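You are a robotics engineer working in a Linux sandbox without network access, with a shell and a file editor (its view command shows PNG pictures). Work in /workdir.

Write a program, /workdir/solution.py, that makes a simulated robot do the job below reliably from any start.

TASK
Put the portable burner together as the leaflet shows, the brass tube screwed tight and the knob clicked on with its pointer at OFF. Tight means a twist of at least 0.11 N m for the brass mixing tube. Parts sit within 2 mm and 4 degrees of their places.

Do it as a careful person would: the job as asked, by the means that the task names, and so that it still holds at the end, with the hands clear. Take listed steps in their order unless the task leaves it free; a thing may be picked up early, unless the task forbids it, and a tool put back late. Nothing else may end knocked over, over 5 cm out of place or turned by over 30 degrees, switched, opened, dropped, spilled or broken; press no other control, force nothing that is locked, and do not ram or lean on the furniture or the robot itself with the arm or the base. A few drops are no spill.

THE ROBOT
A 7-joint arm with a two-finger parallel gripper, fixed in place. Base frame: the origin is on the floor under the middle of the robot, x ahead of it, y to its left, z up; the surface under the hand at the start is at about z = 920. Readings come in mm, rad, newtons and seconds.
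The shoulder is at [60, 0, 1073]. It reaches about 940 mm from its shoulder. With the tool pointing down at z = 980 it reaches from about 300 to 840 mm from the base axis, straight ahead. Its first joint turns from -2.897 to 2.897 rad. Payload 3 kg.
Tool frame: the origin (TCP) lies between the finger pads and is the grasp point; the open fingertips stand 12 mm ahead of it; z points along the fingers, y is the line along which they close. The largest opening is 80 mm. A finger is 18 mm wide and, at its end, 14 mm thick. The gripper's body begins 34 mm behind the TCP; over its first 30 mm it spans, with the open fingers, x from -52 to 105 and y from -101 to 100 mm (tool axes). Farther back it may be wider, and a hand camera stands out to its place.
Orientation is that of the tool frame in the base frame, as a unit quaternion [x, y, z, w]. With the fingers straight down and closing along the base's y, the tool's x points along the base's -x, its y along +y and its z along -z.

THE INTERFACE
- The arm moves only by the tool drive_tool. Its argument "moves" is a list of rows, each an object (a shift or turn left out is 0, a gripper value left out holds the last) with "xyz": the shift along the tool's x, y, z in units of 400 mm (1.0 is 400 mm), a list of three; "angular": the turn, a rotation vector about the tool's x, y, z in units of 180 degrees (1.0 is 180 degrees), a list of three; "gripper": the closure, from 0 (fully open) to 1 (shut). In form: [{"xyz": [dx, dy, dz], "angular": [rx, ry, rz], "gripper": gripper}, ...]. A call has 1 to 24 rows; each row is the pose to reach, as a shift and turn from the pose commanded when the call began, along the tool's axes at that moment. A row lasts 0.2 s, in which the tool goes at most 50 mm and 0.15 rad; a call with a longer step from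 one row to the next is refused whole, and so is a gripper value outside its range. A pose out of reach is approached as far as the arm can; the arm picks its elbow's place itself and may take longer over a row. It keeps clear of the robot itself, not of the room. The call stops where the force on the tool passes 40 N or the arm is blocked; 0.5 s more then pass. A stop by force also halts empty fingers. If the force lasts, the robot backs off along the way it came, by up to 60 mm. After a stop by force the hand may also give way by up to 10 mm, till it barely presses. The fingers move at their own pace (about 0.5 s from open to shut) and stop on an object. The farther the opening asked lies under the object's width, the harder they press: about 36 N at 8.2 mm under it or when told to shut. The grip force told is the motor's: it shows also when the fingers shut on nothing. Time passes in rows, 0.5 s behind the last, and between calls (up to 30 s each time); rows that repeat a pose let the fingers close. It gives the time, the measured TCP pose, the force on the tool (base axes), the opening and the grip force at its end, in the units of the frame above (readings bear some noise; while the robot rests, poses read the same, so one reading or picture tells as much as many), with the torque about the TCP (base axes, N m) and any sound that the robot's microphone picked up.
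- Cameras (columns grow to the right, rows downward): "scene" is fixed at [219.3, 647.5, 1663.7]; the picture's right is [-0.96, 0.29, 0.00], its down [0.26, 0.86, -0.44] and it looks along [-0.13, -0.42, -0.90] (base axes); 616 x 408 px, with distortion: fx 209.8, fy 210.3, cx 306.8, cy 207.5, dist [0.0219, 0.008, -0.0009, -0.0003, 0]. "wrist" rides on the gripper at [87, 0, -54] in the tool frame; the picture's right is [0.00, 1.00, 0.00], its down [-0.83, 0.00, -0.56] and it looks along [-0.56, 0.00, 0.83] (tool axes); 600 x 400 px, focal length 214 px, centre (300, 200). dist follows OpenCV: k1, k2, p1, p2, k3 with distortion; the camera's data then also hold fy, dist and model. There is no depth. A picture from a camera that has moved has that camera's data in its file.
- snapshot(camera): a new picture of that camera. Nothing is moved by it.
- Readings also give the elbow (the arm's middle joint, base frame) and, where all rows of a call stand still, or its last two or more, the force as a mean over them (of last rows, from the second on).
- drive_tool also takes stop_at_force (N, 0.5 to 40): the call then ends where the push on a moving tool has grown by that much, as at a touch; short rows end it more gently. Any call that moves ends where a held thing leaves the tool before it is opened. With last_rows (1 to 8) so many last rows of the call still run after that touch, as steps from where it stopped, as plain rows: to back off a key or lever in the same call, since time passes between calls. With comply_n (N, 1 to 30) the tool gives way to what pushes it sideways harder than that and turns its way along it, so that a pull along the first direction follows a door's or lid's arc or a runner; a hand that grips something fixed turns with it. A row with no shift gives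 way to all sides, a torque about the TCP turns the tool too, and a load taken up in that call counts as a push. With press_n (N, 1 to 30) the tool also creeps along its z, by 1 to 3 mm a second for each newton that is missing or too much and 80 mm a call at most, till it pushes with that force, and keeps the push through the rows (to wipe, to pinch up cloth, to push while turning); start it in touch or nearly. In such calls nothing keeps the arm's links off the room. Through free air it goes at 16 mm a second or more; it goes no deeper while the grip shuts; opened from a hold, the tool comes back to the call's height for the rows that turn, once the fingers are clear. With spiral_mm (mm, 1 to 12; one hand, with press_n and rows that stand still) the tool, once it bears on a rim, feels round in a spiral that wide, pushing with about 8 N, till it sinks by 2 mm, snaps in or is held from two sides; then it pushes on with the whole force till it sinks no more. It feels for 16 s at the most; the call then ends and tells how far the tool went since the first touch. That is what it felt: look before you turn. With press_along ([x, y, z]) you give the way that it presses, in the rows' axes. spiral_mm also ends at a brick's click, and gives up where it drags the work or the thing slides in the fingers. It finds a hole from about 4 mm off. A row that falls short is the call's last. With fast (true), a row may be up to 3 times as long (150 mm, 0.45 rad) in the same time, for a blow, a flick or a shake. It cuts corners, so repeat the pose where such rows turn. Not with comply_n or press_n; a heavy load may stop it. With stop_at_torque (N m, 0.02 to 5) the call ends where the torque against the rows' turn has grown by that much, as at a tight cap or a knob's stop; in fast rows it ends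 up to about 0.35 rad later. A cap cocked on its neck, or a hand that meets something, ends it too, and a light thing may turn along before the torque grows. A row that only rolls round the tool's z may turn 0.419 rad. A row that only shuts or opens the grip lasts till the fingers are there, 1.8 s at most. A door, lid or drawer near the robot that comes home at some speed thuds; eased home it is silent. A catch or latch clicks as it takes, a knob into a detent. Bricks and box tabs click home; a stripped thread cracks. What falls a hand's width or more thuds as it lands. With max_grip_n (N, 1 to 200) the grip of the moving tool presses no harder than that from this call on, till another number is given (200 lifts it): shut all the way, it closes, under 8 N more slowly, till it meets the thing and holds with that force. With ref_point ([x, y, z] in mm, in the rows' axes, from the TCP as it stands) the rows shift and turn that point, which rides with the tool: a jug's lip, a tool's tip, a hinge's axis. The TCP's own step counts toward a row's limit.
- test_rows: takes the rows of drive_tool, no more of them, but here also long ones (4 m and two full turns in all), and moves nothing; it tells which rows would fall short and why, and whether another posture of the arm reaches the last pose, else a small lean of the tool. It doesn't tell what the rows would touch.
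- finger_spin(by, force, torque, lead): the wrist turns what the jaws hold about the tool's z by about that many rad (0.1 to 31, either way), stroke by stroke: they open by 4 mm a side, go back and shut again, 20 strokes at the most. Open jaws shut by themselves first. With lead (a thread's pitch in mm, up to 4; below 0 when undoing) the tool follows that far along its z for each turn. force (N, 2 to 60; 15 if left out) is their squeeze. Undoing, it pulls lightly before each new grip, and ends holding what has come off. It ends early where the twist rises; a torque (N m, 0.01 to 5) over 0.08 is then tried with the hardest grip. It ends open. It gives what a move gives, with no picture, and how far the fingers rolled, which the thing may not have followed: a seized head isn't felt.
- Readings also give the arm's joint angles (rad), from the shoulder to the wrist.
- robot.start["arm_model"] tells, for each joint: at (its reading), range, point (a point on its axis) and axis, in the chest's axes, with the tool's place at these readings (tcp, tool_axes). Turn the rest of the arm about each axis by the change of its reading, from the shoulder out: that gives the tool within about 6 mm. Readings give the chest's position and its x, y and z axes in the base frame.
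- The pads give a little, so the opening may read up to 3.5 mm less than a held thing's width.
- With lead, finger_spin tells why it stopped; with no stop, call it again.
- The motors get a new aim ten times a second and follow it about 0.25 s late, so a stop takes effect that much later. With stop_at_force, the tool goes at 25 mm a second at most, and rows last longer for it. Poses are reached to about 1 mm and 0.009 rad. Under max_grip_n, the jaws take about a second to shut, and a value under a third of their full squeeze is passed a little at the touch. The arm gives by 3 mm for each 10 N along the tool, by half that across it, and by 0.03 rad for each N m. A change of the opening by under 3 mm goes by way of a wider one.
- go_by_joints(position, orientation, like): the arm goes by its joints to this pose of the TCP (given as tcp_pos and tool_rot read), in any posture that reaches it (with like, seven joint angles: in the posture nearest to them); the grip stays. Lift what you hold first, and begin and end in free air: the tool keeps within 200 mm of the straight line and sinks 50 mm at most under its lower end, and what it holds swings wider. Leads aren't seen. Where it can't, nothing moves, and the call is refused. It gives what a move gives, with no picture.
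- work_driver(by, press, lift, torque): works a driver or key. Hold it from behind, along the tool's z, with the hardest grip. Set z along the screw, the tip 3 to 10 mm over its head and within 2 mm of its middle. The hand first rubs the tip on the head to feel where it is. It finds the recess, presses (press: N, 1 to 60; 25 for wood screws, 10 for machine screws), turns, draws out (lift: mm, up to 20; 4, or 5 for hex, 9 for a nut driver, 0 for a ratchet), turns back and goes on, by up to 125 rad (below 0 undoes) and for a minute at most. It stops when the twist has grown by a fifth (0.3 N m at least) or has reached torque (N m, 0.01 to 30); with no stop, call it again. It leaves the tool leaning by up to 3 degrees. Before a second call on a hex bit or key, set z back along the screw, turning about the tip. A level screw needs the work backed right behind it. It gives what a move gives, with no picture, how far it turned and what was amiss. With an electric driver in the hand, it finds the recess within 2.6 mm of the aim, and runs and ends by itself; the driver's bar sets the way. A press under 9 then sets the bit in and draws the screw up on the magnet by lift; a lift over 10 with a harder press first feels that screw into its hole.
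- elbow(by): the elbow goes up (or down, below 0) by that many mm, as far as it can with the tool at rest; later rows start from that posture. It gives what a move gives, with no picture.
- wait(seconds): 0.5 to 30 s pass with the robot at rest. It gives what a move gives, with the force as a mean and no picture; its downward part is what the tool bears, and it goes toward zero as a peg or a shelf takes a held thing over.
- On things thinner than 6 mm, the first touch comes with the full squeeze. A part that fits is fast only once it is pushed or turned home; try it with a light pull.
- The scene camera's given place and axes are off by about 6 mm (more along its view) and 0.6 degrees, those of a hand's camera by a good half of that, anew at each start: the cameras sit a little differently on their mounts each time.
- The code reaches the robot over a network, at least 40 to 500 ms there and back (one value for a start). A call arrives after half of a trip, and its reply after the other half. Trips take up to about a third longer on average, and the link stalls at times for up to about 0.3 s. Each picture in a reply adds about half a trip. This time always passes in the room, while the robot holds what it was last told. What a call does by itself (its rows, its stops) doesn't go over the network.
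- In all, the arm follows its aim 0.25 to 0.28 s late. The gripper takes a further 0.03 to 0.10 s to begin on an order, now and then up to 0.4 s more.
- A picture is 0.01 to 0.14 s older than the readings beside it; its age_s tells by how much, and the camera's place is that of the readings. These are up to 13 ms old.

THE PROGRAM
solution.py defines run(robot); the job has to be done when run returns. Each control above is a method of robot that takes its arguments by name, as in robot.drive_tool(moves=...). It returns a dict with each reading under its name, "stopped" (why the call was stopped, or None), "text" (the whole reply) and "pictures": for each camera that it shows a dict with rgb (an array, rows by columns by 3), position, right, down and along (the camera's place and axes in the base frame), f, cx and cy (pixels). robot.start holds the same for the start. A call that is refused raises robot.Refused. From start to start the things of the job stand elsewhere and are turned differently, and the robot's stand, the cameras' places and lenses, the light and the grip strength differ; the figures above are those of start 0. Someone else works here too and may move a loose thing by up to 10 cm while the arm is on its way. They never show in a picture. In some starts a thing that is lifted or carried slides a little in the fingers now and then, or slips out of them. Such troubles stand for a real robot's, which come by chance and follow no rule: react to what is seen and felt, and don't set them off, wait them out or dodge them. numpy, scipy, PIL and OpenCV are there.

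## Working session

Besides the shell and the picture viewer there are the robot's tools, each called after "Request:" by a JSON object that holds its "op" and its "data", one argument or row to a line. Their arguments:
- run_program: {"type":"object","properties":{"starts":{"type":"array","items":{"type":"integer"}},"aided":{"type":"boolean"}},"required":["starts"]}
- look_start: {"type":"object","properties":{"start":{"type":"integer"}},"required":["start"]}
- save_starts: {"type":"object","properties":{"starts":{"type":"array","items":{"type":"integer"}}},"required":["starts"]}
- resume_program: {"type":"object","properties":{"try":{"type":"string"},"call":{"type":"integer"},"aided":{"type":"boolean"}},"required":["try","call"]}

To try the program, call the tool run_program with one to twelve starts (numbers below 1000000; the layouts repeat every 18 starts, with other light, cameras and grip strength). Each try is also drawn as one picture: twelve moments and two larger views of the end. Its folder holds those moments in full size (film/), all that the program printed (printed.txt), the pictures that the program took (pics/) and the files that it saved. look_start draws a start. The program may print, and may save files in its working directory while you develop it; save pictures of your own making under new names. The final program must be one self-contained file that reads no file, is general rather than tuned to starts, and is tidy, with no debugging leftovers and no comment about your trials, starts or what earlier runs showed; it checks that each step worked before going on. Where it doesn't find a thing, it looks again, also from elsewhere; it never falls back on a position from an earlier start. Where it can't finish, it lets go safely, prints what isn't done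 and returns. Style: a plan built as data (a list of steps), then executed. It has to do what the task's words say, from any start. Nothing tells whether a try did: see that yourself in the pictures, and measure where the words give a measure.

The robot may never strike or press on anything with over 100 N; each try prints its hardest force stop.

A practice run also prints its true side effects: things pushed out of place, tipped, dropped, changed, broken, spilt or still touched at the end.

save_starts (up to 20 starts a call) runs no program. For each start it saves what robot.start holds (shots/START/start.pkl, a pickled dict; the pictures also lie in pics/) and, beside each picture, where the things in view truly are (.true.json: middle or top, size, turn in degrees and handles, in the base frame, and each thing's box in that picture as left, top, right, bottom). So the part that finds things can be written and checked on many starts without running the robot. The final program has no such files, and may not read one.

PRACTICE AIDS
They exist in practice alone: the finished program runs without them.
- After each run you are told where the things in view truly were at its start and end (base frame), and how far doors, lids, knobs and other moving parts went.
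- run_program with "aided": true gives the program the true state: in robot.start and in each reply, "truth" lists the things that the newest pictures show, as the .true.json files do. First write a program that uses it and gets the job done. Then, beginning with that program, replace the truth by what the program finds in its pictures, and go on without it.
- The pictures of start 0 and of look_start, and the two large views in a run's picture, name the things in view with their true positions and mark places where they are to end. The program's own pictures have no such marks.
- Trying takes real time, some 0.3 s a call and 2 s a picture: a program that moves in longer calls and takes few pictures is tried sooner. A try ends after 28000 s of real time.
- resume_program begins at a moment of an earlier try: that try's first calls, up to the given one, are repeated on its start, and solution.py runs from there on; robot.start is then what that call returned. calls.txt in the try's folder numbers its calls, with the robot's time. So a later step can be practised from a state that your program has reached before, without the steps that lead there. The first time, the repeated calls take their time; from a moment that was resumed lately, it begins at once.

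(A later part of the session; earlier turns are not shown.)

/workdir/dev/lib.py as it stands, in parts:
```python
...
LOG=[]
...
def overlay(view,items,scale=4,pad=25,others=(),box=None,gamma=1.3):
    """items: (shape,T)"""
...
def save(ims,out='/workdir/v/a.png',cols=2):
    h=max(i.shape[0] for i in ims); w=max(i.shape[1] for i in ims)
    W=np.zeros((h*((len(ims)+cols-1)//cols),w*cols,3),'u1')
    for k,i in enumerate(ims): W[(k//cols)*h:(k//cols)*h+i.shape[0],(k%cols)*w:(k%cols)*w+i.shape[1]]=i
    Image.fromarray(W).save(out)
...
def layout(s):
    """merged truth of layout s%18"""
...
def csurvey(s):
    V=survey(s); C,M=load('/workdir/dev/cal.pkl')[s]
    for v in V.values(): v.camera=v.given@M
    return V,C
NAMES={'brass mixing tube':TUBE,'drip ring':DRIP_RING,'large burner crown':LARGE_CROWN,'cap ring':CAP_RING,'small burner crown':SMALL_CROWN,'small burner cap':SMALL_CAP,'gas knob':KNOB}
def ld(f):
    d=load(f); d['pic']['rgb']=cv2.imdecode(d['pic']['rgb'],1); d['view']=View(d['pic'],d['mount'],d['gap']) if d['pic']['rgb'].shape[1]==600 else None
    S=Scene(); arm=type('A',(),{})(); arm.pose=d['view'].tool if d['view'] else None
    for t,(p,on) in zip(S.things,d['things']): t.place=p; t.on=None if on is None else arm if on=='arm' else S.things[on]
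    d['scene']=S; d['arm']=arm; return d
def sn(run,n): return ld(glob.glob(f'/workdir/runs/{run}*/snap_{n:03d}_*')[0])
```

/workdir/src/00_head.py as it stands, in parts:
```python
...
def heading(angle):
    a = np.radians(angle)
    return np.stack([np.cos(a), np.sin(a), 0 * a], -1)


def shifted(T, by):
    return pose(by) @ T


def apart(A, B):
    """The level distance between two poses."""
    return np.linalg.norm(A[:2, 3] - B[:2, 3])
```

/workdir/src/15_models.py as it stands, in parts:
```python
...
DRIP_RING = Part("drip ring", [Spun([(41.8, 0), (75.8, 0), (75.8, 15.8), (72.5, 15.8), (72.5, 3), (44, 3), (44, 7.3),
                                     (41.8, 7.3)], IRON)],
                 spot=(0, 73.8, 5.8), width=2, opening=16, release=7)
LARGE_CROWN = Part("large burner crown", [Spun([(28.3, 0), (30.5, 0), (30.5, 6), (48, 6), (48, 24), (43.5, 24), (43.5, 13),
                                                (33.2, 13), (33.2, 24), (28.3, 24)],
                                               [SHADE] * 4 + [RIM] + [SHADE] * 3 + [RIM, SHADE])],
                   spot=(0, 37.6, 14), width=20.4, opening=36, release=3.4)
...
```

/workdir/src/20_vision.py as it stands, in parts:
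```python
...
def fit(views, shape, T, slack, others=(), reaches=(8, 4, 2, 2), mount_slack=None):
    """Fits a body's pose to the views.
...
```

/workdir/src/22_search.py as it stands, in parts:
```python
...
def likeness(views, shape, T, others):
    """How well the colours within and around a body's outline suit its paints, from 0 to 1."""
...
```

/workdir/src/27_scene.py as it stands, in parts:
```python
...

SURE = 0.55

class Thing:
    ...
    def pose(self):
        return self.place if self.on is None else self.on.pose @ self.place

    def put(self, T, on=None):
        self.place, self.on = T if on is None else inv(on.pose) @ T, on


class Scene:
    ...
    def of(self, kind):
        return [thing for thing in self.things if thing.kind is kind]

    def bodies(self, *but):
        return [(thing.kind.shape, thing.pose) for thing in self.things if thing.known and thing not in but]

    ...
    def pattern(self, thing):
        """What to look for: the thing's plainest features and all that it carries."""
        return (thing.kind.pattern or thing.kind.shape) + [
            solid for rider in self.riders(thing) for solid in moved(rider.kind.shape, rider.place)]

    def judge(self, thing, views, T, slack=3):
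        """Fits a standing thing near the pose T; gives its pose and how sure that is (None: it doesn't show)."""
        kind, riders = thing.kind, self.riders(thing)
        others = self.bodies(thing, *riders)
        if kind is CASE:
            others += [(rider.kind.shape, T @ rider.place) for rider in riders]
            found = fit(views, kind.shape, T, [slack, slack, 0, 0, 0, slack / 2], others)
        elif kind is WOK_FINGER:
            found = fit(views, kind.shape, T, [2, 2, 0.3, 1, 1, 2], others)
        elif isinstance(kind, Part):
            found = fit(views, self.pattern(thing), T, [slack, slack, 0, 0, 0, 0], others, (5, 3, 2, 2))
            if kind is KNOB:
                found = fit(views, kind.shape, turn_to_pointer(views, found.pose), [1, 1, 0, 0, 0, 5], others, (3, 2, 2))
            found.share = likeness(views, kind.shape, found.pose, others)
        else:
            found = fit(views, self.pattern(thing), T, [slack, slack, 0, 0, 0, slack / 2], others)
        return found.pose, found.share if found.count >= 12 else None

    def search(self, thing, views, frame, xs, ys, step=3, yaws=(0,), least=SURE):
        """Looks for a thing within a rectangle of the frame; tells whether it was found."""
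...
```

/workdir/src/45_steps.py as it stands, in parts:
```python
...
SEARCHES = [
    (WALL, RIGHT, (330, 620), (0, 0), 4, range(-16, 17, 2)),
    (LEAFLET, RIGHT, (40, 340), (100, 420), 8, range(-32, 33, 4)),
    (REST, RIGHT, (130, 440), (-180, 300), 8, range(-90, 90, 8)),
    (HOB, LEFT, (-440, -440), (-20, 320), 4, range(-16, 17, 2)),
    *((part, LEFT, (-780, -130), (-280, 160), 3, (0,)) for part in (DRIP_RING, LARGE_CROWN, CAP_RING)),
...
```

Request:
{"op": "run_program", "data": {
  "starts": [1,2,6],
  "aided": true
}}

```text
start 1: the program ran to its end; ended at 317 s after 113 calls; force stops 0; side effects: none; picture: runs/016_start1/film.png
truly, at the start (base frame, mm): portable burner case middle [438.0, 34.0, 957.0], turned -92.0 degrees; drip ring middle [419.0, 264.0, 928.0], turned -80.0 degrees; large burner crown middle [428.0, 441.0, 932.0], turned 70.0 degrees; cap ring middle [431.0, 574.0, 927.0], turned 6.0 degrees; small burner crown middle [446.0, -144.0, 934.0], turned 121.0 degrees; small burner cap middle [351.0, -272.0, 927.0], turned -118.0 degrees; wok support finger middle [511.0, -173.0, 974.0], turned 90.0 degrees; wok support finger middle [565.0, -173.0, 974.0], turned 90.0 degrees; wok support finger middle [511.0, -284.0, 974.0], turned -90.0 degrees; wok support finger middle [565.0, -284.0, 974.0], turned -90.0 degrees; brass mixing tube middle [361.0, -135.0, 934.0], turned 93.0 degrees; gas knob middle [451.0, -230.0, 931.0], turned -62.0 degrees; finger rest middle [538.0, -229.0, 932.0], turned -90.0 degrees; portable burner leaflet middle [779.0, -136.0, 1053.0], turned -103.0 degrees
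truly, at the end (base frame, mm): portable burner case middle [438.0, 34.0, 957.0], turned -92.0 degrees; drip ring middle [457.0, 35.0, 986.0], turned -97.0 degrees; large burner crown middle [428.0, 441.0, 932.0], turned 70.0 degrees; cap ring middle [431.0, 574.0, 927.0], turned 6.0 degrees; small burner crown middle [446.0, -144.0, 934.0], turned 121.0 degrees; wok support finger middle [511.0, -173.0, 974.0], turned 90.0 degrees; wok support finger middle [565.0, -173.0, 974.0], turned 90.0 degrees; wok support finger middle [511.0, -284.0, 974.0], turned -90.0 degrees; wok support finger middle [565.0, -284.0, 974.0], turned -90.0 degrees; brass mixing tube middle [457.0, 34.0, 996.0], turned 71.0 degrees; gas knob middle [451.0, -230.0, 931.0], turned -62.0 degrees; left pan support middle [783.0, 350.0, 951.0], turned -90.0 degrees; middle pan support middle [753.0, 645.0, 951.0], turned -90.0 degrees
large burner crown: it is not where it was
large burner crown: it is not where it was
large burner crown: it is not where it was
large burner crown: it is not where it was
large burner crown: it is not where it was
Stopped: too many attempts. Not fitted: large burner crown, cap ring, small burner crown, small burner cap, wok support finger, wok support finger, wok support finger, wok support finger, gas knob

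start 2: the program ran to its end; ended at 394 s after 116 calls; force stops 0; side effects: wb drip is still touched; picture: runs/016_start2/film.png
truly, at the start (base frame, mm): portable burner case middle [505.0, 52.0, 957.0], turned -85.0 degrees; drip ring middle [437.0, 278.0, 928.0], turned -88.0 degrees; large burner crown middle [437.0, 434.0, 932.0], turned -76.0 degrees; cap ring middle [429.0, 580.0, 927.0], turned 100.0 degrees; small burner crown middle [745.0, -241.0, 934.0], turned -150.0 degrees; small burner cap middle [376.0, -228.0, 927.0], turned 143.0 degrees; wok support finger middle [556.0, -194.0, 974.0], turned 98.0 degrees; wok support finger middle [610.0, -187.0, 974.0], turned 98.0 degrees; wok support finger middle [571.0, -304.0, 974.0], turned -82.0 degrees; wok support finger middle [625.0, -297.0, 974.0], turned -82.0 degrees; brass mixing tube middle [440.0, -134.0, 934.0], turned -80.0 degrees; gas knob middle [491.0, -243.0, 931.0], turned 166.0 degrees; finger rest middle [591.0, -245.0, 932.0], turned -82.0 degrees
truly, at the end (base frame, mm): portable burner case middle [505.0, 52.0, 957.0], turned -85.0 degrees; drip ring middle [526.0, 49.0, 1005.0], turned -113.0 degrees; large burner crown middle [437.0, 434.0, 932.0], turned -76.0 degrees; cap ring middle [429.0, 580.0, 927.0], turned 100.0 degrees; small burner crown middle [745.0, -241.0, 934.0], turned -150.0 degrees; wok support finger middle [610.0, -187.0, 974.0], turned 98.0 degrees; wok support finger middle [625.0, -297.0, 974.0], turned -82.0 degrees; brass mixing tube middle [524.0, 53.0, 996.0], turned -66.0 degrees; finger rest middle [591.0, -245.0, 932.0], turned -82.0 degrees
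brass mixing tube: it is not where it was
drip ring: it doesn't go into its place
Stopped: it is still held. Not fitted: drip ring, large burner crown, cap ring, small burner crown, small burner cap, wok support finger, wok support finger, wok support finger, wok support finger, gas knob

start 6: the program ran to its end; ended at 335 s after 96 calls; force stops 0; side effects: wb drip is still touched; picture: runs/016_start6/film.png
truly, at the start (base frame, mm): portable burner case middle [581.0, 44.0, 957.0], turned -92.0 degrees; drip ring middle [508.0, 276.0, 928.0], turned -87.0 degrees; large burner crown middle [544.0, 438.0, 932.0], turned 150.0 degrees; cap ring middle [565.0, 653.0, 927.0], turned -104.0 degrees; small burner crown middle [558.0, -363.0, 934.0], turned -11.0 degrees; small burner cap middle [763.0, -261.0, 927.0], turned 153.0 degrees; wok support finger middle [611.0, -156.0, 974.0], turned 88.0 degrees; wok support finger middle [665.0, -159.0, 974.0], turned 88.0 degrees; wok support finger middle [606.0, -267.0, 974.0], turned -92.0 degrees; wok support finger middle [660.0, -270.0, 974.0], turned -92.0 degrees; brass mixing tube middle [458.0, -122.0, 934.0], turned 131.0 degrees; gas knob middle [529.0, -261.0, 931.0], turned -24.0 degrees
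truly, at the end (base frame, mm): portable burner case middle [581.0, 44.0, 957.0], turned -92.0 degrees; drip ring middle [602.0, 36.0, 1007.0], turned -115.0 degrees; large burner crown middle [544.0, 438.0, 932.0], turned 150.0 degrees; cap ring middle [565.0, 653.0, 927.0], turned -104.0 degrees; small burner crown middle [558.0, -363.0, 934.0], turned -11.0 degrees; wok support finger middle [611.0, -156.0, 974.0], turned 88.0 degrees; wok support finger middle [665.0, -159.0, 974.0], turned 88.0 degrees; wok support finger middle [606.0, -267.0, 974.0], turned -92.0 degrees; wok support finger middle [660.0, -270.0, 974.0], turned -92.0 degrees; brass mixing tube middle [600.0, 43.0, 996.0], turned 135.0 degrees; gas knob middle [529.0, -261.0, 931.0], turned -24.0 degrees; finger rest middle [635.0, -213.0, 932.0], turned -92.0 degrees; left pan support middle [883.0, 350.0, 951.0], turned -90.0 degrees
drip ring: it doesn't go into its place
Stopped: it is still held. Not fitted: drip ring, large burner crown, cap ring, small burner crown, small burner cap, wok support finger, wok support finger, wok support finger, wok support finger, gas knob
```

```bash
cd /workdir; head -16 /tmp/top.txt | tail -8; cut -c1-210 runs/016_start1/log.txt | sed -n '14,150p'
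```

```text
  PID USER      PR  NI    VIRT    RES    SHR S  %CPU  %MEM     TIME+ COMMAND
 3687 agent     20   0    8484   5548   3292 R   4.9   0.1   0:00.01 top
    1 root      10 -10   67668  13512  10172 S   0.0   0.3   0:33.58 process_a+
    2 root      20   0       0      0      0 S   0.0   0.0   0:00.00 kthreadd
    3 root      20   0       0      0      0 S   0.0   0.0   0:00.00 pool_work+
    4 root       0 -20       0      0      0 I   0.0   0.0   0:00.00 kworker/R+

  PID USER      PR  NI    VIRT    RES    SHR S  %CPU  %MEM     TIME+ COMMAND
 13   35.5 drive_ survey<run n17  p=[ 455.    34.3 1090.3] F=[ 0.4 -0.3  0.1] gap=79.8 q3=-0.3 
 14 look look<survey
    search wall True [ 445.2 -428.3]
    search leaflet True [ 688.1 -115.5]
    search finger rest True [ 538.5 -229.3] TRUE-me [-0.5  0.3  0. ] yaw -0 tilt 0
    search hob True [547.8 471.2]
    search drip ring True [419.6 262.6] TRUE-me [-0.6  1.4  0. ] yaw 12 tilt 0
    search large burner crown True [427.9 441.1] TRUE-me [ 0.1 -0.1  0. ] yaw 162 tilt 0
    search cap ring True [431.4 573.9] TRUE-me [-0.4  0.1  0. ] yaw 98 tilt 0
    search small burner crown True [ 446.5 -144.7] TRUE-me [-0.5  0.7  0. ] yaw -147 tilt 0
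    search brass mixing tube True [ 362.1 -135.6] TRUE-me [-1.1  0.6  0. ] yaw -175 tilt 0
    search gas knob True [ 451.2 -230.7] TRUE-me [-0.2  0.7  0. ] yaw 0 tilt 0
    search small burner cap True [ 350.6 -272.9] TRUE-me [0.4 0.9 0. ] yaw -26 tilt 0
===== brass mixing tube
 15   69.8 drive_ travel<approach n16  p=[ 361.5 -138.2 1110.3] F=[0.  0.1 0.8] gap=38.7 q3=-0.3 
 16   71.0 drive_ travel<approach n2  p=[ 361.6 -138.1 1110.3] F=[-0.5  0.4 -0.3] gap=38.7 q3=-0.3 
 17 look look<approach
    judge case [457.9  33.9] moved 0.7 sure 0.95 TRUE-me [ 0.1 -0.6  0. ] yaw -0 tilt 0
    judge finger rest [ 538.4 -229.5] moved 0.2 sure 0.75 TRUE-me [-0.4  0.5  0. ] yaw 0 tilt 0
    judge small burner crown [ 447.8 -144.9] moved 1.4 sure 0.77 TRUE-me [-1.8  0.9  0. ] yaw -147 tilt 0
    judge brass mixing tube [ 361.8 -135.3] moved 0.5 sure 0.85 TRUE-me [-0.8  0.3  0. ] yaw -175 tilt 0
    judge gas knob [ 451.3 -230.1] moved 0.6 sure 0.93 TRUE-me [-0.3  0.1  0. ] yaw 1 tilt 0
    judge small burner cap [ 350.6 -272.9] moved 0.0 sure None TRUE-me [0.4 0.9 0. ] yaw -26 tilt 0
    grasp cost 6.8 lean 10 wrist 93
 18   74.4 drive_ pick_up<fit_part n6  p=[ 361.1 -137.5  985.2] F=[0.9 0.2 0. ] gap=38.7 q3=-0.4 
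 19 look look<pick_up
    judge brass mixing tube [ 361.2 -135.1] moved 1.1 sure 0.69 TRUE-me [-0.2  0.1  0. ] yaw -175 tilt 0
 20   76.8 drive_ pick_up<fit_part n5  p=[ 360.2 -136.5  965.3] F=[-1.2  0.4  0.4] gap=38.7 q3=-0.4 
 21   79.0 drive_ pick_up<fit_part n7 {'stop_at_force': 6} p=[ 360.6 -137.1  946.3] F=[0.3 0.7 0.8] gap=38.7 q3=-0.4 
 22   80.2 drive_ settle<pick_up n2  p=[ 360.7 -136.4  945. ] F=[-0.2  0.3  0.3] gap=38.7 q3=-0.4 
 23   81.4 drive_ settle<pick_up n2  p=[ 360.5 -137.3  945.3] F=[-0.5 -0.2  0. ] gap=38.7 q3=-0.4 
 24   82.6 drive_ open_to<pick_up n1  p=[ 360.5 -137.3  945.1] F=[0.3 0.  0.6] gap=21.3 q3=-0.4 
 25 look look<pick_up
    hold [0.  0.2 0.1] r[ 0.  -0.9 -0. ] share 0.62/48 TRUE-me [-0.3  0.1  0. ] yaw 24 tilt 0 trueInTool [array([ 2. ,  0.3, 25. ])] me [ 2.  0. 25.]
 26   85.0 drive_ pick_up<fit_part n6  p=[ 359.8 -136.4  964.7] F=[ 0.  -0.4 -1.1] gap=21.3 q3=-0.4 
 27   87.6 drive_ travel<bring_over n5  p=[ 359.1 -136.5 1039.8] F=[ 0.4 -0.7 -1.2] gap=21.3 q3=-0.3 
 28   90.0 drive_ travel<bring_over n8  p=[ 455.7   32.2 1040.5] F=[ 0.7  0.2 -1.3] gap=21.3 q3=0.1 
 29   91.2 drive_ travel<bring_over n2  p=[ 455.7   31.9 1040.6] F=[ 0.3 -0.5 -0.6] gap=21.3 q3=0.1 
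 30 look look<bring_over
    hold [-1.1  0.1  0.7] r[ 0.1 -0.8 -0. ] share 0.97/37 TRUE-me [-0.5 -0.3  0.2] yaw 24 tilt 0 trueInTool [array([ 2.5,  0.1, 24.6])] me [ 2.  0. 25.]
    judge case [457.4  33.2] moved 0.2 sure 0.95 TRUE-me [0.6 0.1 0. ] yaw -0 tilt 0
 31   93.9 drive_ set_down<fit_part n6 {'stop_at_force': 4} p=[ 455.4   30.7 1025. ] F=[ 0.2 -0.3 -0.1] gap=21.3 q3=0.1 
 32   95.1 drive_ settle<set_down n2  p=[ 454.5   31.4 1023.6] F=[ 0.4 -0.8 -0.7] gap=21.3 q3=0.1 
 33   96.4 drive_ settle<set_down n2  p=[ 455.1   29.9 1024.7] F=[-0.2  0.6 -0.7] gap=21.3 q3=0.1 
 34   97.5 drive_ settle<set_down n2  p=[ 454.1   30.2 1024.2] F=[ 0.2  0.  -0.2] gap=21.3 q3=0.1 
 35   99.9 drive_ set_down<fit_part n14 {'stop_at_force': 4} p=[ 454.7   31.2 1015.9] F=[-0.2  1.1 -0.1] gap=21.3 q3=0.1 stopped in row 8: the force on the tool changed by as much as was asked; the commanded po
 36 look look<set_down
    hold [0.  0.2 0.1] r[ 0.1 -0.7 -0. ] share 0.93/41 TRUE-me [-1.5 -0.5  0.3] yaw 24 tilt 0 trueInTool [array([ 2.4,  0.7, 25. ])] me [ 1.   0.  25.6]
    miss [0.2 0.3 8.7] turn [ 0.3 -0.1  0.1]
 37  105.7 drive_ press<set_down n3 {'press_n': 6, 'spiral_mm': 3} p=[ 454.9   32.  1011.4] F=[ 0.9 -0.7 -0.2] gap=21.2 q3=0.1 the tool went since the first touch: [0.1, 0.3, -3.5] | stopped in row 3: it sank a
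 38 look look<set_down
    hold [-0.   0.2  0.4] r[ 0.1 -1.  -0. ] share 1.00/40 TRUE-me [-1.  -0.   0.1] yaw 22 tilt 0 trueInTool [array([ 1.7,  0.7, 25.3])] me [ 1.   0.  25.6]
    miss [0.7 0.8 3.9] turn [-0.1  0.2  0.1]
 39  107.4 drive_ open_to<let_go n1  p=[ 454.9   32.  1011.4] F=[ 0.  -0.2 -0.2] gap=31.3 q3=0.1 
 40  109.1 drive_ screw_tight<fit_part n5  p=[ 458.    32.9 1009.8] F=[0.8 0.4 0.2] gap=31.3 q3=0.1 
 41  110.3 drive_ settle<screw_tight n2  p=[ 457.    33.5 1009.9] F=[ 0.2 -0.4  0.3] gap=31.3 q3=0.1 
 42  111.5 drive_ settle<screw_tight n2  p=[ 457.    33.5 1009.8] F=[ 0.4 -0.1 -1.1] gap=31.3 q3=0.1 
 43  112.7 drive_ settle<screw_tight n2  p=[ 457.6   33.  1011. ] F=[ 0.  -0.8  0. ] gap=31.3 q3=0.1 
 44  180.8 finger screw_tight<fit_part n0 {'by': 22, 'force': 20, 'torque': 0.16, 'lead': 1.0} p=[ 456.8   33.5 1006.7] F=[ 0.3  0.9 -0.7] gap=34.4 q3=0.6 fingers rolled: 18.169 | strokes: 8 | stopped: the twis
 45  183.0 drive_ fit_part<carry_out n7  p=[ 456.9   33.8 1040.2] F=[ 0.5  0.  -0.5] gap=34.4 q3=0.5 
 46 look look<fit_part
    SEATED brass mixing tube [ 0.1  0.5 -0.2] r[ 0.3 -0.5  0. ] share 0.88/84 TRUE-me [-0.4  0.8  0. ] yaw 163 tilt 0 cpu 77
===== drip ring
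 47  189.4 drive_ travel<approach n3  p=[ 456.7   33.5 1064.3] F=[0.5 0.3 1.1] gap=34.4 q3=0.5 
 48  194.2 drive_ travel<approach n20  p=[ 349.2  284.1 1109.7] F=[ 0.5 -0.4  0.1] gap=16.3 q3=0.4 
 49  195.3 drive_ travel<approach n2  p=[ 349.2  284.  1109.8] F=[0.6 0.4 0. ] gap=16.3 q3=0.4 
 50 look look<approach
    judge drip ring [419.1 263.3] moved 0.9 sure 0.84 TRUE-me [-0.1  0.7  0. ] yaw 12 tilt 0
    judge large burner crown [427.8 440.8] moved 0.3 sure 0.64 TRUE-me [0.2 0.2 0. ] yaw 162 tilt 0
    grasp cost 5.6 lean 0 wrist 29
 51  198.5 drive_ pick_up<fit_part n7  p=[348.6 283.3 978. ] F=[ 0.4 -0.5 -0.3] gap=16.3 q3=0.5 
 52 look look<pick_up
    judge drip ring [419.4 263.4] moved 0.8 sure 0.78 TRUE-me [-0.4  0.6  0. ] yaw 12 tilt 0
 53  201.7 drive_ pick_up<fit_part n5  p=[348.4 284.5 958.1] F=[0.1 0.9 0. ] gap=16.3 q3=0.5 
 54  203.9 drive_ pick_up<fit_part n7 {'stop_at_force': 6} p=[348.5 284.8 938.2] F=[ 0.   0.8 -0.5] gap=16.3 q3=0.6 
 55  205.1 drive_ settle<pick_up n2  p=[348.8 283.3 938.4] F=[0.  0.  1.2] gap=16.3 q3=0.5 
 56  206.4 drive_ settle<pick_up n2  p=[348.8 285.2 937.2] F=[-0.8 -0.2  0.5] gap=16.3 q3=0.6 
 57  207.6 drive_ settle<pick_up n2  p=[348.  284.2 938.3] F=[ 0.  -0.4 -0.9] gap=16.3 q3=0.6 
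 58  208.8 drive_ open_to<pick_up n1  p=[348.1 284.1 938.2] F=[0.4 0.3 1. ] gap=2.6 q3=0.6 
 59 look look<pick_up
    hold [-0.8 -0.2 -0.3] r[ 0.1 -0.7 -0. ] share 0.34/152 TRUE-me [ 0.8  3.4 -0. ] yaw -151 tilt 0 trueInTool [array([ -4. , -73.6,  18.2])] me [ -0.5 -73.8  18.2]
 60  211.2 drive_ pick_up<fit_part n6  p=[348.4 284.  957.4] F=[-0.8 -0.7 -1.5] gap=2.6 q3=0.5 
 61  214.1 drive_ travel<bring_over n6  p=[ 348.9  284.5 1065.1] F=[-0.3  0.  -0.6] gap=2.6 q3=0.5 
 62  216.7 drive_ travel<bring_over n9  p=[ 397.6   76.5 1065.1] F=[ 0.3 -0.3 -2.6] gap=2.6 q3=0.2 
 63  218.3 drive_ travel<bring_over n4  p=[ 398.1   76.3 1030.7] F=[ 0.   0.2 -0.9] gap=2.6 q3=0.2 
 64 look look<bring_over
    hold [-3.  -0.  -0.6] r[-0.5 -0.3 -0.1] share 0.86/136 TRUE-me [ 2.3  2.5 -2.5] yaw -150 tilt 1 trueInTool [array([ -3.8, -74.2,  20.6])] me [ -0.5 -73.8  18.2]
    judge case [456.8  33.4] moved 0.6 sure 0.97 TRUE-me [ 1.2 -0.1  0. ] yaw -0 tilt 0
 65  221.2 drive_ set_down<fit_part n6 {'stop_at_force': 4} p=[ 396.3   75.8 1013.1] F=[ 0.6 -0.5 -2. ] gap=2.6 q3=0.2 
 66  222.3 drive_ settle<set_down n2  p=[ 395.7   74.8 1012.9] F=[-0.8 -0.3 -1.1] gap=2.6 q3=0.2 
 67  223.5 drive_ settle<set_down n2  p=[ 395.7   74.9 1012.6] F=[ 0.3  0.4 -1.3] gap=2.6 q3=0.2 
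 68  224.7 drive_ settle<set_down n2  p=[ 396.    75.8 1013. ] F=[ 0.3 -1.2 -1.6] gap=2.6 q3=0.2 
 69  227.2 drive_ set_down<fit_part n14 {'stop_at_force': 4} p=[ 396.    75.5 1003.1] F=[-0.2 -0.7  1.7] gap=2.6 q3=0.2 stopped in row 8: the force on the tool changed by as much as was asked; the commanded pos
 70 look look<set_down
    hold [-0.7  0.  -0. ] r[-0.2 -0.  -0. ] share 0.80/93 TRUE-me [ 0.2  1.4 -2.5] yaw -151 tilt 1 trueInTool [array([ -3.8, -73.2,  20.4])] me [ -2.5 -73.8  17.9]
    miss [-0.   0.2  6.5] turn [ 0.4  0.4 -0.1]
 71  231.9 drive_ press<set_down n3 {'press_n': 6, 'spiral_mm': 3} p=[395.9  74.4 996. ] F=[0.1 1.1 0.4] gap=2.6 q3=0.2 the tool went since the first touch: [-0.1, -1.4, -7.0] | stopped in row 3: it sank and be
 72 look look<set_down
    hold [-0.9  0.1 -0.2] r[-0.  -0.1 -0. ] share 0.81/90 TRUE-me [ 0.9  2.  -0.3] yaw -151 tilt 0 trueInTool [array([ -4.6, -73.4,  18.2])] me [ -2.5 -73.8  17.9]
    miss [ 0.3 -1.3  0.3] turn [-0.4  0.   0.2]
    miss [ 0.3 -1.3  0.3] turn [-0.4  0.   0.2]
 73  234.4 drive_ centre<fit_part n5 {'stop_at_force': 5} p=[396.   75.1 998.7] F=[ 0.5  0.2 -0.8] gap=2.6 q3=0.2 
 74  236.3 drive_ centre<fit_part n7 {'stop_at_force': 3} p=[395.5  75.5 996.2] F=[-0.4  0.2  0.4] gap=2.6 q3=0.2 stopped in row 6: the force on the tool changed by as much as was asked; the commanded pose now 
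 75 look look<centre
    miss [-0.1 -0.   0.5] turn [-0.4  0.   0.2]
 76  237.9 drive_ open_to<let_go n1  p=[395.6  75.4 996.2] F=[-0.1  0.3 -0.4] gap=9.5 q3=0.2 
 77  240.1 drive_ fit_part<carry_out n7  p=[ 395.4   75.2 1029.6] F=[-0.4  0.4  0.4] gap=9.5 q3=0.2 
 78 look look<fit_part
    SEATED drip ring [-1.2  0.8  0.5] r[-0.  0.  0.] share 0.82/136 TRUE-me [0.2 1.6 0. ] yaw -5 tilt 0 cpu 85
===== large burner crown
 79  246.2 drive_ travel<approach n2  p=[ 396.3   74.8 1040. ] F=[ 1.3  0.1 -0.3] gap=9.5 q3=0.2 
 80  249.4 drive_ travel<approach n12  p=[ 391.1  439.6 1109.8] F=[-0.4  0.3  0.5] gap=35.4 q3=0.6 
 81  250.5 drive_ travel<approach n2  p=[ 390.6  438.5 1109.8] F=[-0.6 -0.5  0. ] gap=35.4 q3=0.6 
 82 look look<approach
    judge large burner crown [428.  440.8] moved 0.3 sure 0.7 TRUE-me [-0.   0.2  0. ] yaw 162 tilt 0
    judge cap ring [431.3 574.8] moved 0.9 sure 0.66 TRUE-me [-0.3 -0.8  0. ] yaw 98 tilt 0
    grasp cost 5.0 lean 0 wrist 40
 83  253.5 drive_ pick_up<fit_part n6  p=[388.8 438.5 986.3] F=[ 0.   0.2 -0.3] gap=35.4 q3=0.6 
 84 look look<pick_up
    judge large burner crown [427.9 440.4] moved 0.7 sure 0.43 TRUE-me [0.1 0.6 0. ] yaw 162 tilt 0
SETBACK ('it is not where it was',)
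 85  257.3 drive_ recover<carry_out n7 {'stop_at_force': 10} p=[ 389.2  438.  1026.7] F=[0.  0.  0.1] gap=35.4 q3=0.6 
 86  262.3 drive_ travel<approach n2  p=[ 388.7  437.2 1040.7] F=[-1.2 -0.1  0. ] gap=35.4 q3=0.6 
 87  264.1 drive_ travel<approach n5  p=[ 389.8  438.  1110.1] F=[ 0.4 -0.2  0. ] gap=35.4 q3=0.6 
 88  265.3 drive_ travel<approach n2  p=[ 390.3  439.  1110.1] F=[0.8 0.3 0.1] gap=35.4 q3=0.6 
 89 look look<approach
    judge large burner crown [427.8 441.1] moved 0.1 sure 0.69 TRUE-me [ 0.2 -0.1  0. ] yaw 162 tilt 0
    judge cap ring [431.  575.3] moved 1.4 sure 0.65 TRUE-me [-0.  -1.3  0. ] yaw 98 tilt 0
    grasp cost 5.0 lean 0 wrist 40
 90  268.3 drive_ pick_up<fit_part n6  p=[390.2 439.1 986.2] F=[ 0.9  0.1 -0.1] gap=35.4 q3=0.6 
 91 look look<pick_up
    judge large burner crown [428.1 440.5] moved 0.6 sure 0.41 TRUE-me [-0.1  0.5  0. ] yaw 162 tilt 0
SETBACK ('it is not where it was',)
 92  272.0 drive_ recover<carry_out n8 {'stop_at_force': 10} p=[ 390.3  439.3 1026. ] F=[-0.4  0.4  0.2] gap=35.4 q3=0.6 
 93  277.6 drive_ travel<approach n2  p=[ 390.4  439.6 1039.8] F=[ 0.3 -0.2  0.5] gap=35.4 q3=0.6 
 94  279.4 drive_ travel<approach n5  p=[ 391.3  438.2 1109.8] F=[0.6 0.6 0.6] gap=35.4 q3=0.5 
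 95  280.6 drive_ travel<approach n2  p=[ 390.8  439.8 1109.7] F=[0.3 0.5 0.5] gap=35.4 q3=0.5 
```

```bash
cd /workdir; f() { grep -v "settle<\|travel<" runs/$1/log.txt | sed 's/the force on the tool changed.*/force/; s/drive_ //; s/ q3=[-0-9.]*//; s/array//' | cut -c1-175; }; f 016_start2 | grep -B6 -A3 "SETBACK" | head -12;  f 016_start2 | sed -n '/===== drip/,$p' | head -40; echo; f 016_start6 | sed -n '/===== drip/,$p' | head -26
```

```text
    judge small burner cap [ 376.2 -228.8] moved 0.3 sure 0.95 TRUE-me [-0.2  0.8  0. ] yaw -132 tilt 0
    grasp cost 7.1 lean 10 wrist -46
 19   82.3 pick_up<fit_part n6  p=[ 441.7 -136.2  986.8] F=[ 0.5  0.1 -0.9] gap=38.0 
 20 look look<pick_up
    MOVED brass mixing tube [440.0, -134.0, 934.0] -> [420.0, -207.0, 934.0] yaw -80.0 -103.0 tilt 0
    judge brass mixing tube [ 439.6 -134.3] moved 0.0 sure 0.0 TRUE-me [-19.6 -72.7   0. ] yaw -18 tilt 0
SETBACK ('it is not where it was',)
 21   86.0 recover<carry_out n7 {'stop_at_force': 10} p=[ 440.7 -136.5 1025.9] F=[-0.1  0.4 -0.8] gap=38.0 
 25 look look<approach
    judge case [524.5  52.9] moved 0.2 sure 0.96 TRUE-me [0.4 0.9 0. ] yaw 0 tilt 0
--
    miss [0.4 0.5 8.5] turn [ 0.1 -0.5  0.1]
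===== drip ring
 63 look look<approach
    judge drip ring [436.9 278. ] moved 0.6 sure 0.78 TRUE-me [0.1 0.  0. ] yaw -3 tilt 0
    judge large burner crown [436.9 433.2] moved 0.8 sure 0.5 TRUE-me [0.1 0.8 0. ] yaw 9 tilt 0
 66 look look<looks_at
    search large burner crown True [437.1 433.4] TRUE-me [-0.1  0.6  0. ] yaw 9 tilt 0
 69 look look<approach
    judge drip ring [437.2 278.1] moved 0.9 sure 0.78 TRUE-me [-0.2 -0.1  0. ] yaw -3 tilt 0
    judge large burner crown [437.4 433.4] moved 0.3 sure 0.5 TRUE-me [-0.4  0.6  0. ] yaw 9 tilt 0
    grasp cost 5.6 lean 0 wrist 36
 70  271.1 pick_up<fit_part n7  p=[363.7 289.3 979.8] F=[-0.1 -0.5 -0.4] gap=16.3 
 71 look look<pick_up
    judge drip ring [437.5 278.2] moved 1.1 sure 0.69 TRUE-me [-0.5 -0.2  0. ] yaw -3 tilt 0
 72  274.5 pick_up<fit_part n5  p=[364.6 291.6 959.9] F=[ 0.2  0.  -0.2] gap=16.3 
 73  276.9 pick_up<fit_part n7 {'stop_at_force': 6} p=[365.  290.7 939.1] F=[-0.3  0.1 -0.4] gap=16.3 
 77  282.6 open_to<pick_up n1  p=[364.5 291.  938.1] F=[0.3 0.8 0.7] gap=1.2 
 78 look look<pick_up
    hold [ 2.3  0.3 -1.1] r[ 0.1 -0.3  0.1] share 0.80/158 TRUE-me [-0.4 -1.4  0. ] yaw -169 tilt 0 trueInTool [([  0.4, -73.7,  18.3])] me [ -1.1 -73.8  18.4]
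 79  285.6 pick_up<fit_part n6  p=[364.8 290.5 957.1] F=[-0.6  0.2 -0.8] gap=1.2 
 83 look look<bring_over
    hold [ 2.3  0.2 -0.8] r[-0.6 -0.3  0.1] share 0.76/141 TRUE-me [-1.5 -1.6 -2. ] yaw -168 tilt 1 trueInTool [([  1.1, -73.5,  20.3])] me [ -1.1 -73.8  18.4]
    judge case [523.5  53. ] moved 1.0 sure 0.99 TRUE-me [1.4 0.8 0. ] yaw 0 tilt 0
 84  296.8 set_down<fit_part n6 {'stop_at_force': 4} p=[ 463.8   93.5 1015.8] F=[-0.3  0.3 -0.1] gap=1.5 
 88  303.4 set_down<fit_part n14 {'stop_at_force': 4} p=[ 461.9   94.7 1004.3] F=[ 1.7  2.  -0.3] gap=1.5 stopped in row 8: force
 89 look look<set_down
    hold [ 2.1  0.4 -1. ] r[ 0.5 -0.1  0.1] share 0.77/115 TRUE-me [-1.6 -1.6 -0.7] yaw -168 tilt 1 trueInTool [([  1.2, -73.4,  19.1])] me [ -1.1 -73.8  18.4]
    miss [0.1 0.7 8.7] turn [-0.  -0.6  0.6]
 90  321.7 press<set_down n3 {'press_n': 6, 'spiral_mm': 3} p=[ 465.1   97.4 1003.1] F=[4.7 2.2 4. ] gap=1.5 the tool went since the first touch: [3.2, 2.5, -0.4]
 91 look look<set_down
    hold [ 1.7  0.3 -1.1] r[-0.4 -0.3  0.1] share 0.73/103 TRUE-me [-1.  -0.2 -3.2] yaw -168 tilt 2 trueInTool [([ -0.3, -73.2,  21.6])] me [ -1.1 -73.8  18.4]
    miss [0.5 0.2 5.2] turn [ 0.2  1.5 -2.1]
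 92  324.7 set_down<fit_part n6  p=[ 462.5   95.6 1016.1] F=[ 0.5  0.8 -0.9] gap=1.5 
 96 look look<bring_over
    hold [ 2.2  0.3 -0.7] r[-0.5 -0.7  0.1] share 0.76/131 TRUE-me [-1.9 -1.8 -1.5] yaw -169 tilt 1 trueInTool [([  1.5, -73.3,  19.9])] me [ -1.1 -73.8  18.4]
    judge case [523.6  53. ] moved 0.1 sure 0.93 TRUE-me [1.3 0.7 0. ] yaw 0 tilt 0
 97  333.1 set_down<fit_part n6 {'stop_at_force': 4} p=[ 463.3   93.6 1013.9] F=[-0.1  0.4 -0.8] gap=1.5 
 99  337.0 set_down<fit_part n14 {'stop_at_force': 4} p=[ 463.1   95.8 1003.2] F=[-0.3  0.7 -0.1] gap=1.5 stopped in row 8: force
100 look look<set_down
    hold [ 2.5  0.2 -0.3] r[-0.2  0.5  0.1] share 0.70/102 TRUE-me [-1.2 -1.1 -3.1] yaw -169 tilt 1 trueInTool [([  0.5, -73.4,  21.4])] me [ -1.1 -73.8  18.4]
    miss [0.6 1.1 7.1] turn [0.  0.  0.1]

===== drip ring
 46 look look<approach
    judge drip ring [508.4 277.1] moved 1.8 sure 0.81 TRUE-me [-0.4 -1.1  0. ] yaw 5 tilt 0
    judge large burner crown [544.9 439.6] moved 0.8 sure 0.11 TRUE-me [-0.9 -1.6  0. ] yaw -118 tilt 0
 49 look look<looks_at
    search large burner crown True [544.4 439.1] TRUE-me [-0.4 -1.1  0. ] yaw -118 tilt 0
 52 look look<approach
    judge drip ring [508.5 277. ] moved 1.7 sure 0.81 TRUE-me [-0.5 -1.   0. ] yaw 5 tilt 0
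    judge large burner crown [544.9 439.7] moved 0.8 sure 0.29 TRUE-me [-0.9 -1.7  0. ] yaw -118 tilt 0
    grasp cost 5.6 lean 0 wrist 40
 53  227.9 pick_up<fit_part n7  p=[434.3 292.  978.1] F=[-0.1 -0.6  0.1] gap=16.0 
 54 look look<pick_up
    judge drip ring [508.8 276.5] moved 1.5 sure 0.74 TRUE-me [-0.8 -0.5  0. ] yaw 5 tilt 0
 55  231.6 pick_up<fit_part n5  p=[437.4 291.3 958.8] F=[-0.5  0.7  0.4] gap=16.0 
 56  233.9 pick_up<fit_part n7 {'stop_at_force': 6} p=[437.1 293.  938.6] F=[-0.2 -0.2 -0.4] gap=16.0 
 60  239.4 open_to<pick_up n1  p=[437.4 292.7 937.5] F=[ 0.1 -0.3 -0.3] gap=1.8 
 61 look look<pick_up
    MOVED drip ring [508.0, 276.0, 928.0] -> [508.0, 271.0, 928.0] yaw -87.0 -90.0 tilt 0
    hold [ 1.4 -0.2 -0.9] r[0.  1.9 0. ] share 0.36/151 TRUE-me [-1.5 -5.4  0.1] yaw -168 tilt 0 trueInTool [([  6.2, -73.5,  18. ])] me [  0.7 -73.8  18. ]
 62  242.4 pick_up<fit_part n6  p=[436.9 292.5 957.7] F=[ 0.1  0.5 -1.7] gap=1.8 
 66 look look<bring_over
    hold [ 4.6  0.1 -0.4] r[-0.5 -0.2  0.2] share 0.79/142 TRUE-me [-3.8 -4.2 -2.6] yaw -169 tilt 1 trueInTool [([  6.2, -73.4,  20.6])] me [  0.7 -73.8  18. ]
    judge case [600.   43.8] moved 0.1 sure 0.98 TRUE-me [ 1.  -0.5  0. ] yaw 0 tilt 0
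 67  253.3 set_down<fit_part n6 {'stop_at_force': 4} p=[ 544.9   91.5 1012.9] F=[-1.   0.3 -0.7] gap=1.8 
 69  257.4 set_down<fit_part n14 {'stop_at_force': 4} p=[ 543.6   91.6 1003.8] F=[0.4 0.3 0.5] gap=1.8 stopped in row 9: force
 70 look look<set_down
```

```bash
cd /workdir; cat > /tmp/t.py <<'E'
exec(open('/workdir/dev/lib.py').read())
rng=np.random.default_rng(0)
def job(f):
    d=ld(f); S=d['scene']; v=d['view']; out=[]
    for t in S.things:
        if isinstance(t.kind,Part) and t.on is None and apart(t.pose,v.tool)<220:
            tr=[u for u in d['truth'] if u['name']==t.kind.name]
            if not tr or np.linalg.norm(np.array(tr[0]['centre'][:2])-t.pose[:2,3])>5: continue
            o=S.bodies(t); r=fit([v],S.pattern(t),t.pose,[3,3,0,0,0,0],o,(5,3,2,2))
            if r.count<12: continue
            l=likeness([v],t.kind.shape,r.pose,o)
            T=shifted(t.pose,heading(rng.uniform(0,360))*rng.uniform(15,80)); a=fit([v],S.pattern(t),T,[3,3,0,0,0,0],o,(5,3,2,2))
            out.append((t.kind.name,'pick' in f,r.share,l,r.count,a.share if a.count>=12 else 0,likeness([v],t.kind.shape,a.pose,o) if a.count>=12 else 0))
    return out
from multiprocessing import Pool
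fs=[f for f in sorted(glob.glob('/workdir/runs/016*/snap*')) if 'approach' in f or 'pick_up' in f]
with Pool(2) as p: R=sum(p.map(job,fs),[])
for n in NAMES:
    for near in (False,True):
        r=[x for x in R if x[0]==n and x[1]==near]
        if r: print(n,near,' '.join(f"{x[2]:.2f}/{x[3]:.2f}" for x in r[:12]),'| absent max',max(x[5] for x in r).round(2) if max(x[5] for x in r) else 0,round(max(x[6] for x in r),2))
E
OMP_NUM_THREADS=1 python3 /tmp/t.py; python3 - <<'E'
exec(open('/workdir/dev/lib.py').read())
ims=[]
for run,n in (('016_start6',46),('016_start1',84),('016_start6',61),('016_start6',66)):
    d=sn(run,n); S=d['scene']; t=S.of(LARGE_CROWN if n in(46,84) else DRIP_RING)[0]
    ims.append(overlay(d['view'],[(t.kind.shape,t.pose)],scale=500,others=S.bodies(t)))
save(ims)
E
```

```text
brass mixing tube False 0.62/0.85 0.76/0.93 0.80/0.93 0.64/0.97 | absent max 0.16 0.39
brass mixing tube True 0.59/0.69 0.65/0.95 0.84/0.87 0.85/0.84 0.57/0.85 0.72/0.92 | absent max 0.29 0.35
drip ring False 0.93/0.84 0.84/0.78 0.84/0.78 0.90/0.81 0.91/0.81 | absent max 0.16 0.66
drip ring True 0.66/0.78 0.28/0.72 0.64/0.69 0.40/0.57 0.50/0.74 | absent max 0.09 0.41
large burner crown False 1.00/0.64 1.00/0.70 1.00/0.69 1.00/0.69 1.00/0.71 1.00/0.68 1.00/0.50 1.00/0.50 0.97/0.11 0.98/0.29 | absent max 0.28 0.49
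large burner crown True 0.83/0.43 0.83/0.41 0.84/0.42 0.84/0.41 0.84/0.42 0.59/0.80 | absent max 0.09 0.41
cap ring False 0.89/0.66 0.85/0.65 0.86/0.66 0.87/0.66 0.87/0.66 | absent max 0.37 0.39
cap ring True 0.82/0.65 0.78/0.61 0.79/0.62 0.79/0.61 0.81/0.62 | absent max 0.18 0.29
small burner crown False 0.64/0.77 | absent max 0.1 0.21
small burner crown True 0.43/0.63 0.51/0.83 | absent max 0.14 0.59
small burner cap False 1.00/0.95 1.00/0.95 0.75/0.82 | absent max 0.07 0.04
small burner cap True 0.94/0.99 0.90/0.73 0.79/0.75 | absent max 0.03 0.21
gas knob False 0.95/0.93 0.91/0.88 0.91/0.89 0.92/0.86 1.00/0.85 | absent max 0.45 0.3
gas knob True 0.81/0.73 1.00/0.86 1.00/0.00 0.94/0.71 0.87/0.62 1.00/0.74 | absent max 0.18 0.41
```

View /workdir/v/a.png

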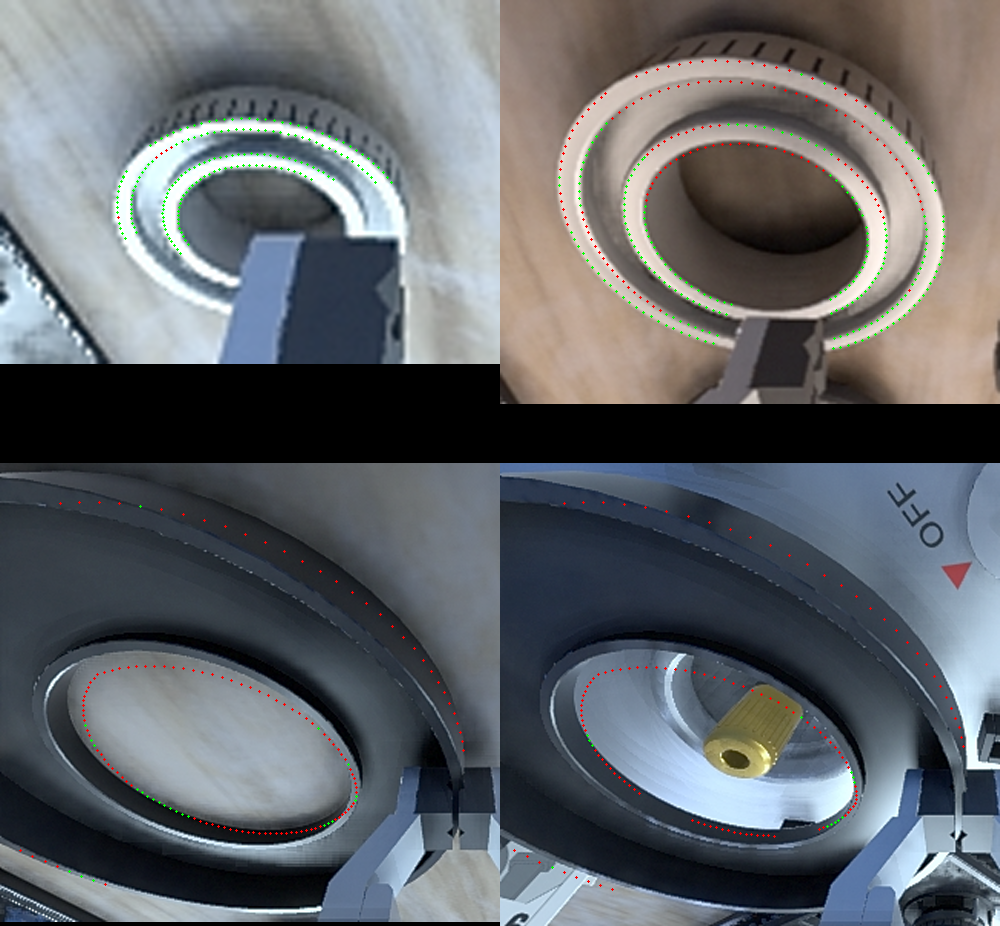

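```bash
cd /workdir; python3 - <<'E'
def sub(f,a,b,n=1):
    s=open(f).read(); assert a in s,(f,a); open(f,'w').write(s.replace(a,b,n))
sub('src/27_scene.py','found.share = likeness(views, kind.shape, found.pose, others)','found.share = 0.6 * found.share + 0.4 * likeness(views, kind.shape, found.pose, others)')
sub('src/27_scene.py','SURE = 0.55','SURE = 0.47')
E
cat > dev/t_find.py <<'E'
exec(open('/workdir/dev/lib.py').read())
_j=Scene.judge; _p=peaks
def peaks(*a):
    r=_p(*a); LOG[:]=[[m,None,None] for m,T in r]; return r
def judge(s,*a):
    r=_j(s,*a); e=[l for l in LOG if l[2] is None][0]; e[1:]=r[1] or 0,r[0]; return r
Scene.judge=judge
def job(s):
    out=[]; V,C=csurvey(s); L=layout(s); S=Scene(); S.case.put(C)
    for kind,names,*where in SEARCHES:
        t=S.of(kind)[0]; ok=S.search(t,[V[n] for n in names],C,*where); tr=L.get(kind.name)
        good=[l for l in LOG if tr is None or apart(l[2],tr)<4]; bad=[l for l in LOG if tr is not None and apart(l[2],tr)>=8]
        g=max(good,key=lambda l:l[0]*l[1],default=[0,0]); b=max(bad,key=lambda l:l[0]*l[1],default=[0,0])
        out.append((kind.name,s,ok and (tr is None or apart(t.pose,tr)<4),g[0],g[1],b[0],b[1]))
    return out
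from multiprocessing import Pool
with Pool(2) as p: R=sum(p.map(job,[int(a) for a in sys.argv[1:]] or range(18,36)),[])
for kind,*_ in SEARCHES:
    r=[x for x in R if x[0]==kind.name]; w=sorted(r,key=lambda x:x[3]*x[4]-x[5]*x[6])[:3]
    print(f"{kind.name:19s} miss {[x[1] for x in r if not x[2]]} min match {min(x[3] for x in r):.2f} sure {min(x[4] for x in r):.2f} worst",' '.join(f"{x[1]}:[{x[3]:.2f} {x[4]:.2f} v {x[5]:.2f} {x[6]:.2f}]" for x in w))
E
OMP_NUM_THREADS=1 timeout 570 python3 dev/t_find.py
```

```text
wall                miss [] min match 0.52 sure 0.67 worst 21:[0.53 0.67 v 0.00 0.00] 33:[0.52 0.68 v 0.00 0.00] 27:[0.55 0.72 v 0.00 0.00]
leaflet             miss [] min match 0.56 sure 0.73 worst 28:[0.58 0.73 v 0.00 0.00] 23:[0.56 0.77 v 0.00 0.00] 19:[0.61 0.79 v 0.00 0.00]
finger rest         miss [] min match 0.41 sure 0.81 worst 25:[0.43 0.81 v 0.00 0.00] 32:[0.41 0.85 v 0.00 0.00] 35:[0.41 0.86 v 0.00 0.00]
hob                 miss [] min match 0.59 sure 0.75 worst 29:[0.61 0.75 v 0.00 0.00] 34:[0.61 0.75 v 0.00 0.00] 24:[0.59 0.78 v 0.00 0.00]
drip ring           miss [] min match 0.70 sure 0.95 worst 34:[0.72 0.98 v 0.40 0.72] 32:[0.72 0.98 v 0.40 0.66] 19:[0.72 0.98 v 0.37 0.60]
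large burner crown  miss [] min match 0.64 sure 0.89 worst 23:[0.65 0.89 v 0.13 0.33] 34:[0.65 0.90 v 0.15 0.31] 35:[0.66 0.89 v 0.12 0.34]
cap ring            miss [] min match 0.49 sure 0.76 worst 31:[0.49 0.76 v 0.40 0.37] 33:[0.62 0.82 v 0.36 0.79] 26:[0.55 0.80 v 0.43 0.42]
small burner crown  miss [] min match 0.56 sure 0.71 worst 25:[0.56 0.71 v 0.52 0.43] 19:[0.65 0.73 v 0.43 0.37] 24:[0.73 0.82 v 0.52 0.33]
brass mixing tube   miss [] min match 0.55 sure 0.66 worst 21:[0.57 0.66 v 0.36 0.18] 33:[0.60 0.68 v 0.32 0.15] 26:[0.62 0.86 v 0.36 0.49]
gas knob            miss [] min match 0.61 sure 0.89 worst 18:[0.67 0.93 v 0.69 0.32] 21:[0.61 0.89 v 0.64 0.21] 20:[0.68 0.93 v 0.40 0.50]
small burner cap    miss [] min match 0.52 sure 0.64 worst 32:[0.52 0.64 v 0.36 0.52] 29:[0.56 0.71 v 0.42 0.46] 34:[0.68 0.90 v 0.45 0.58]
```

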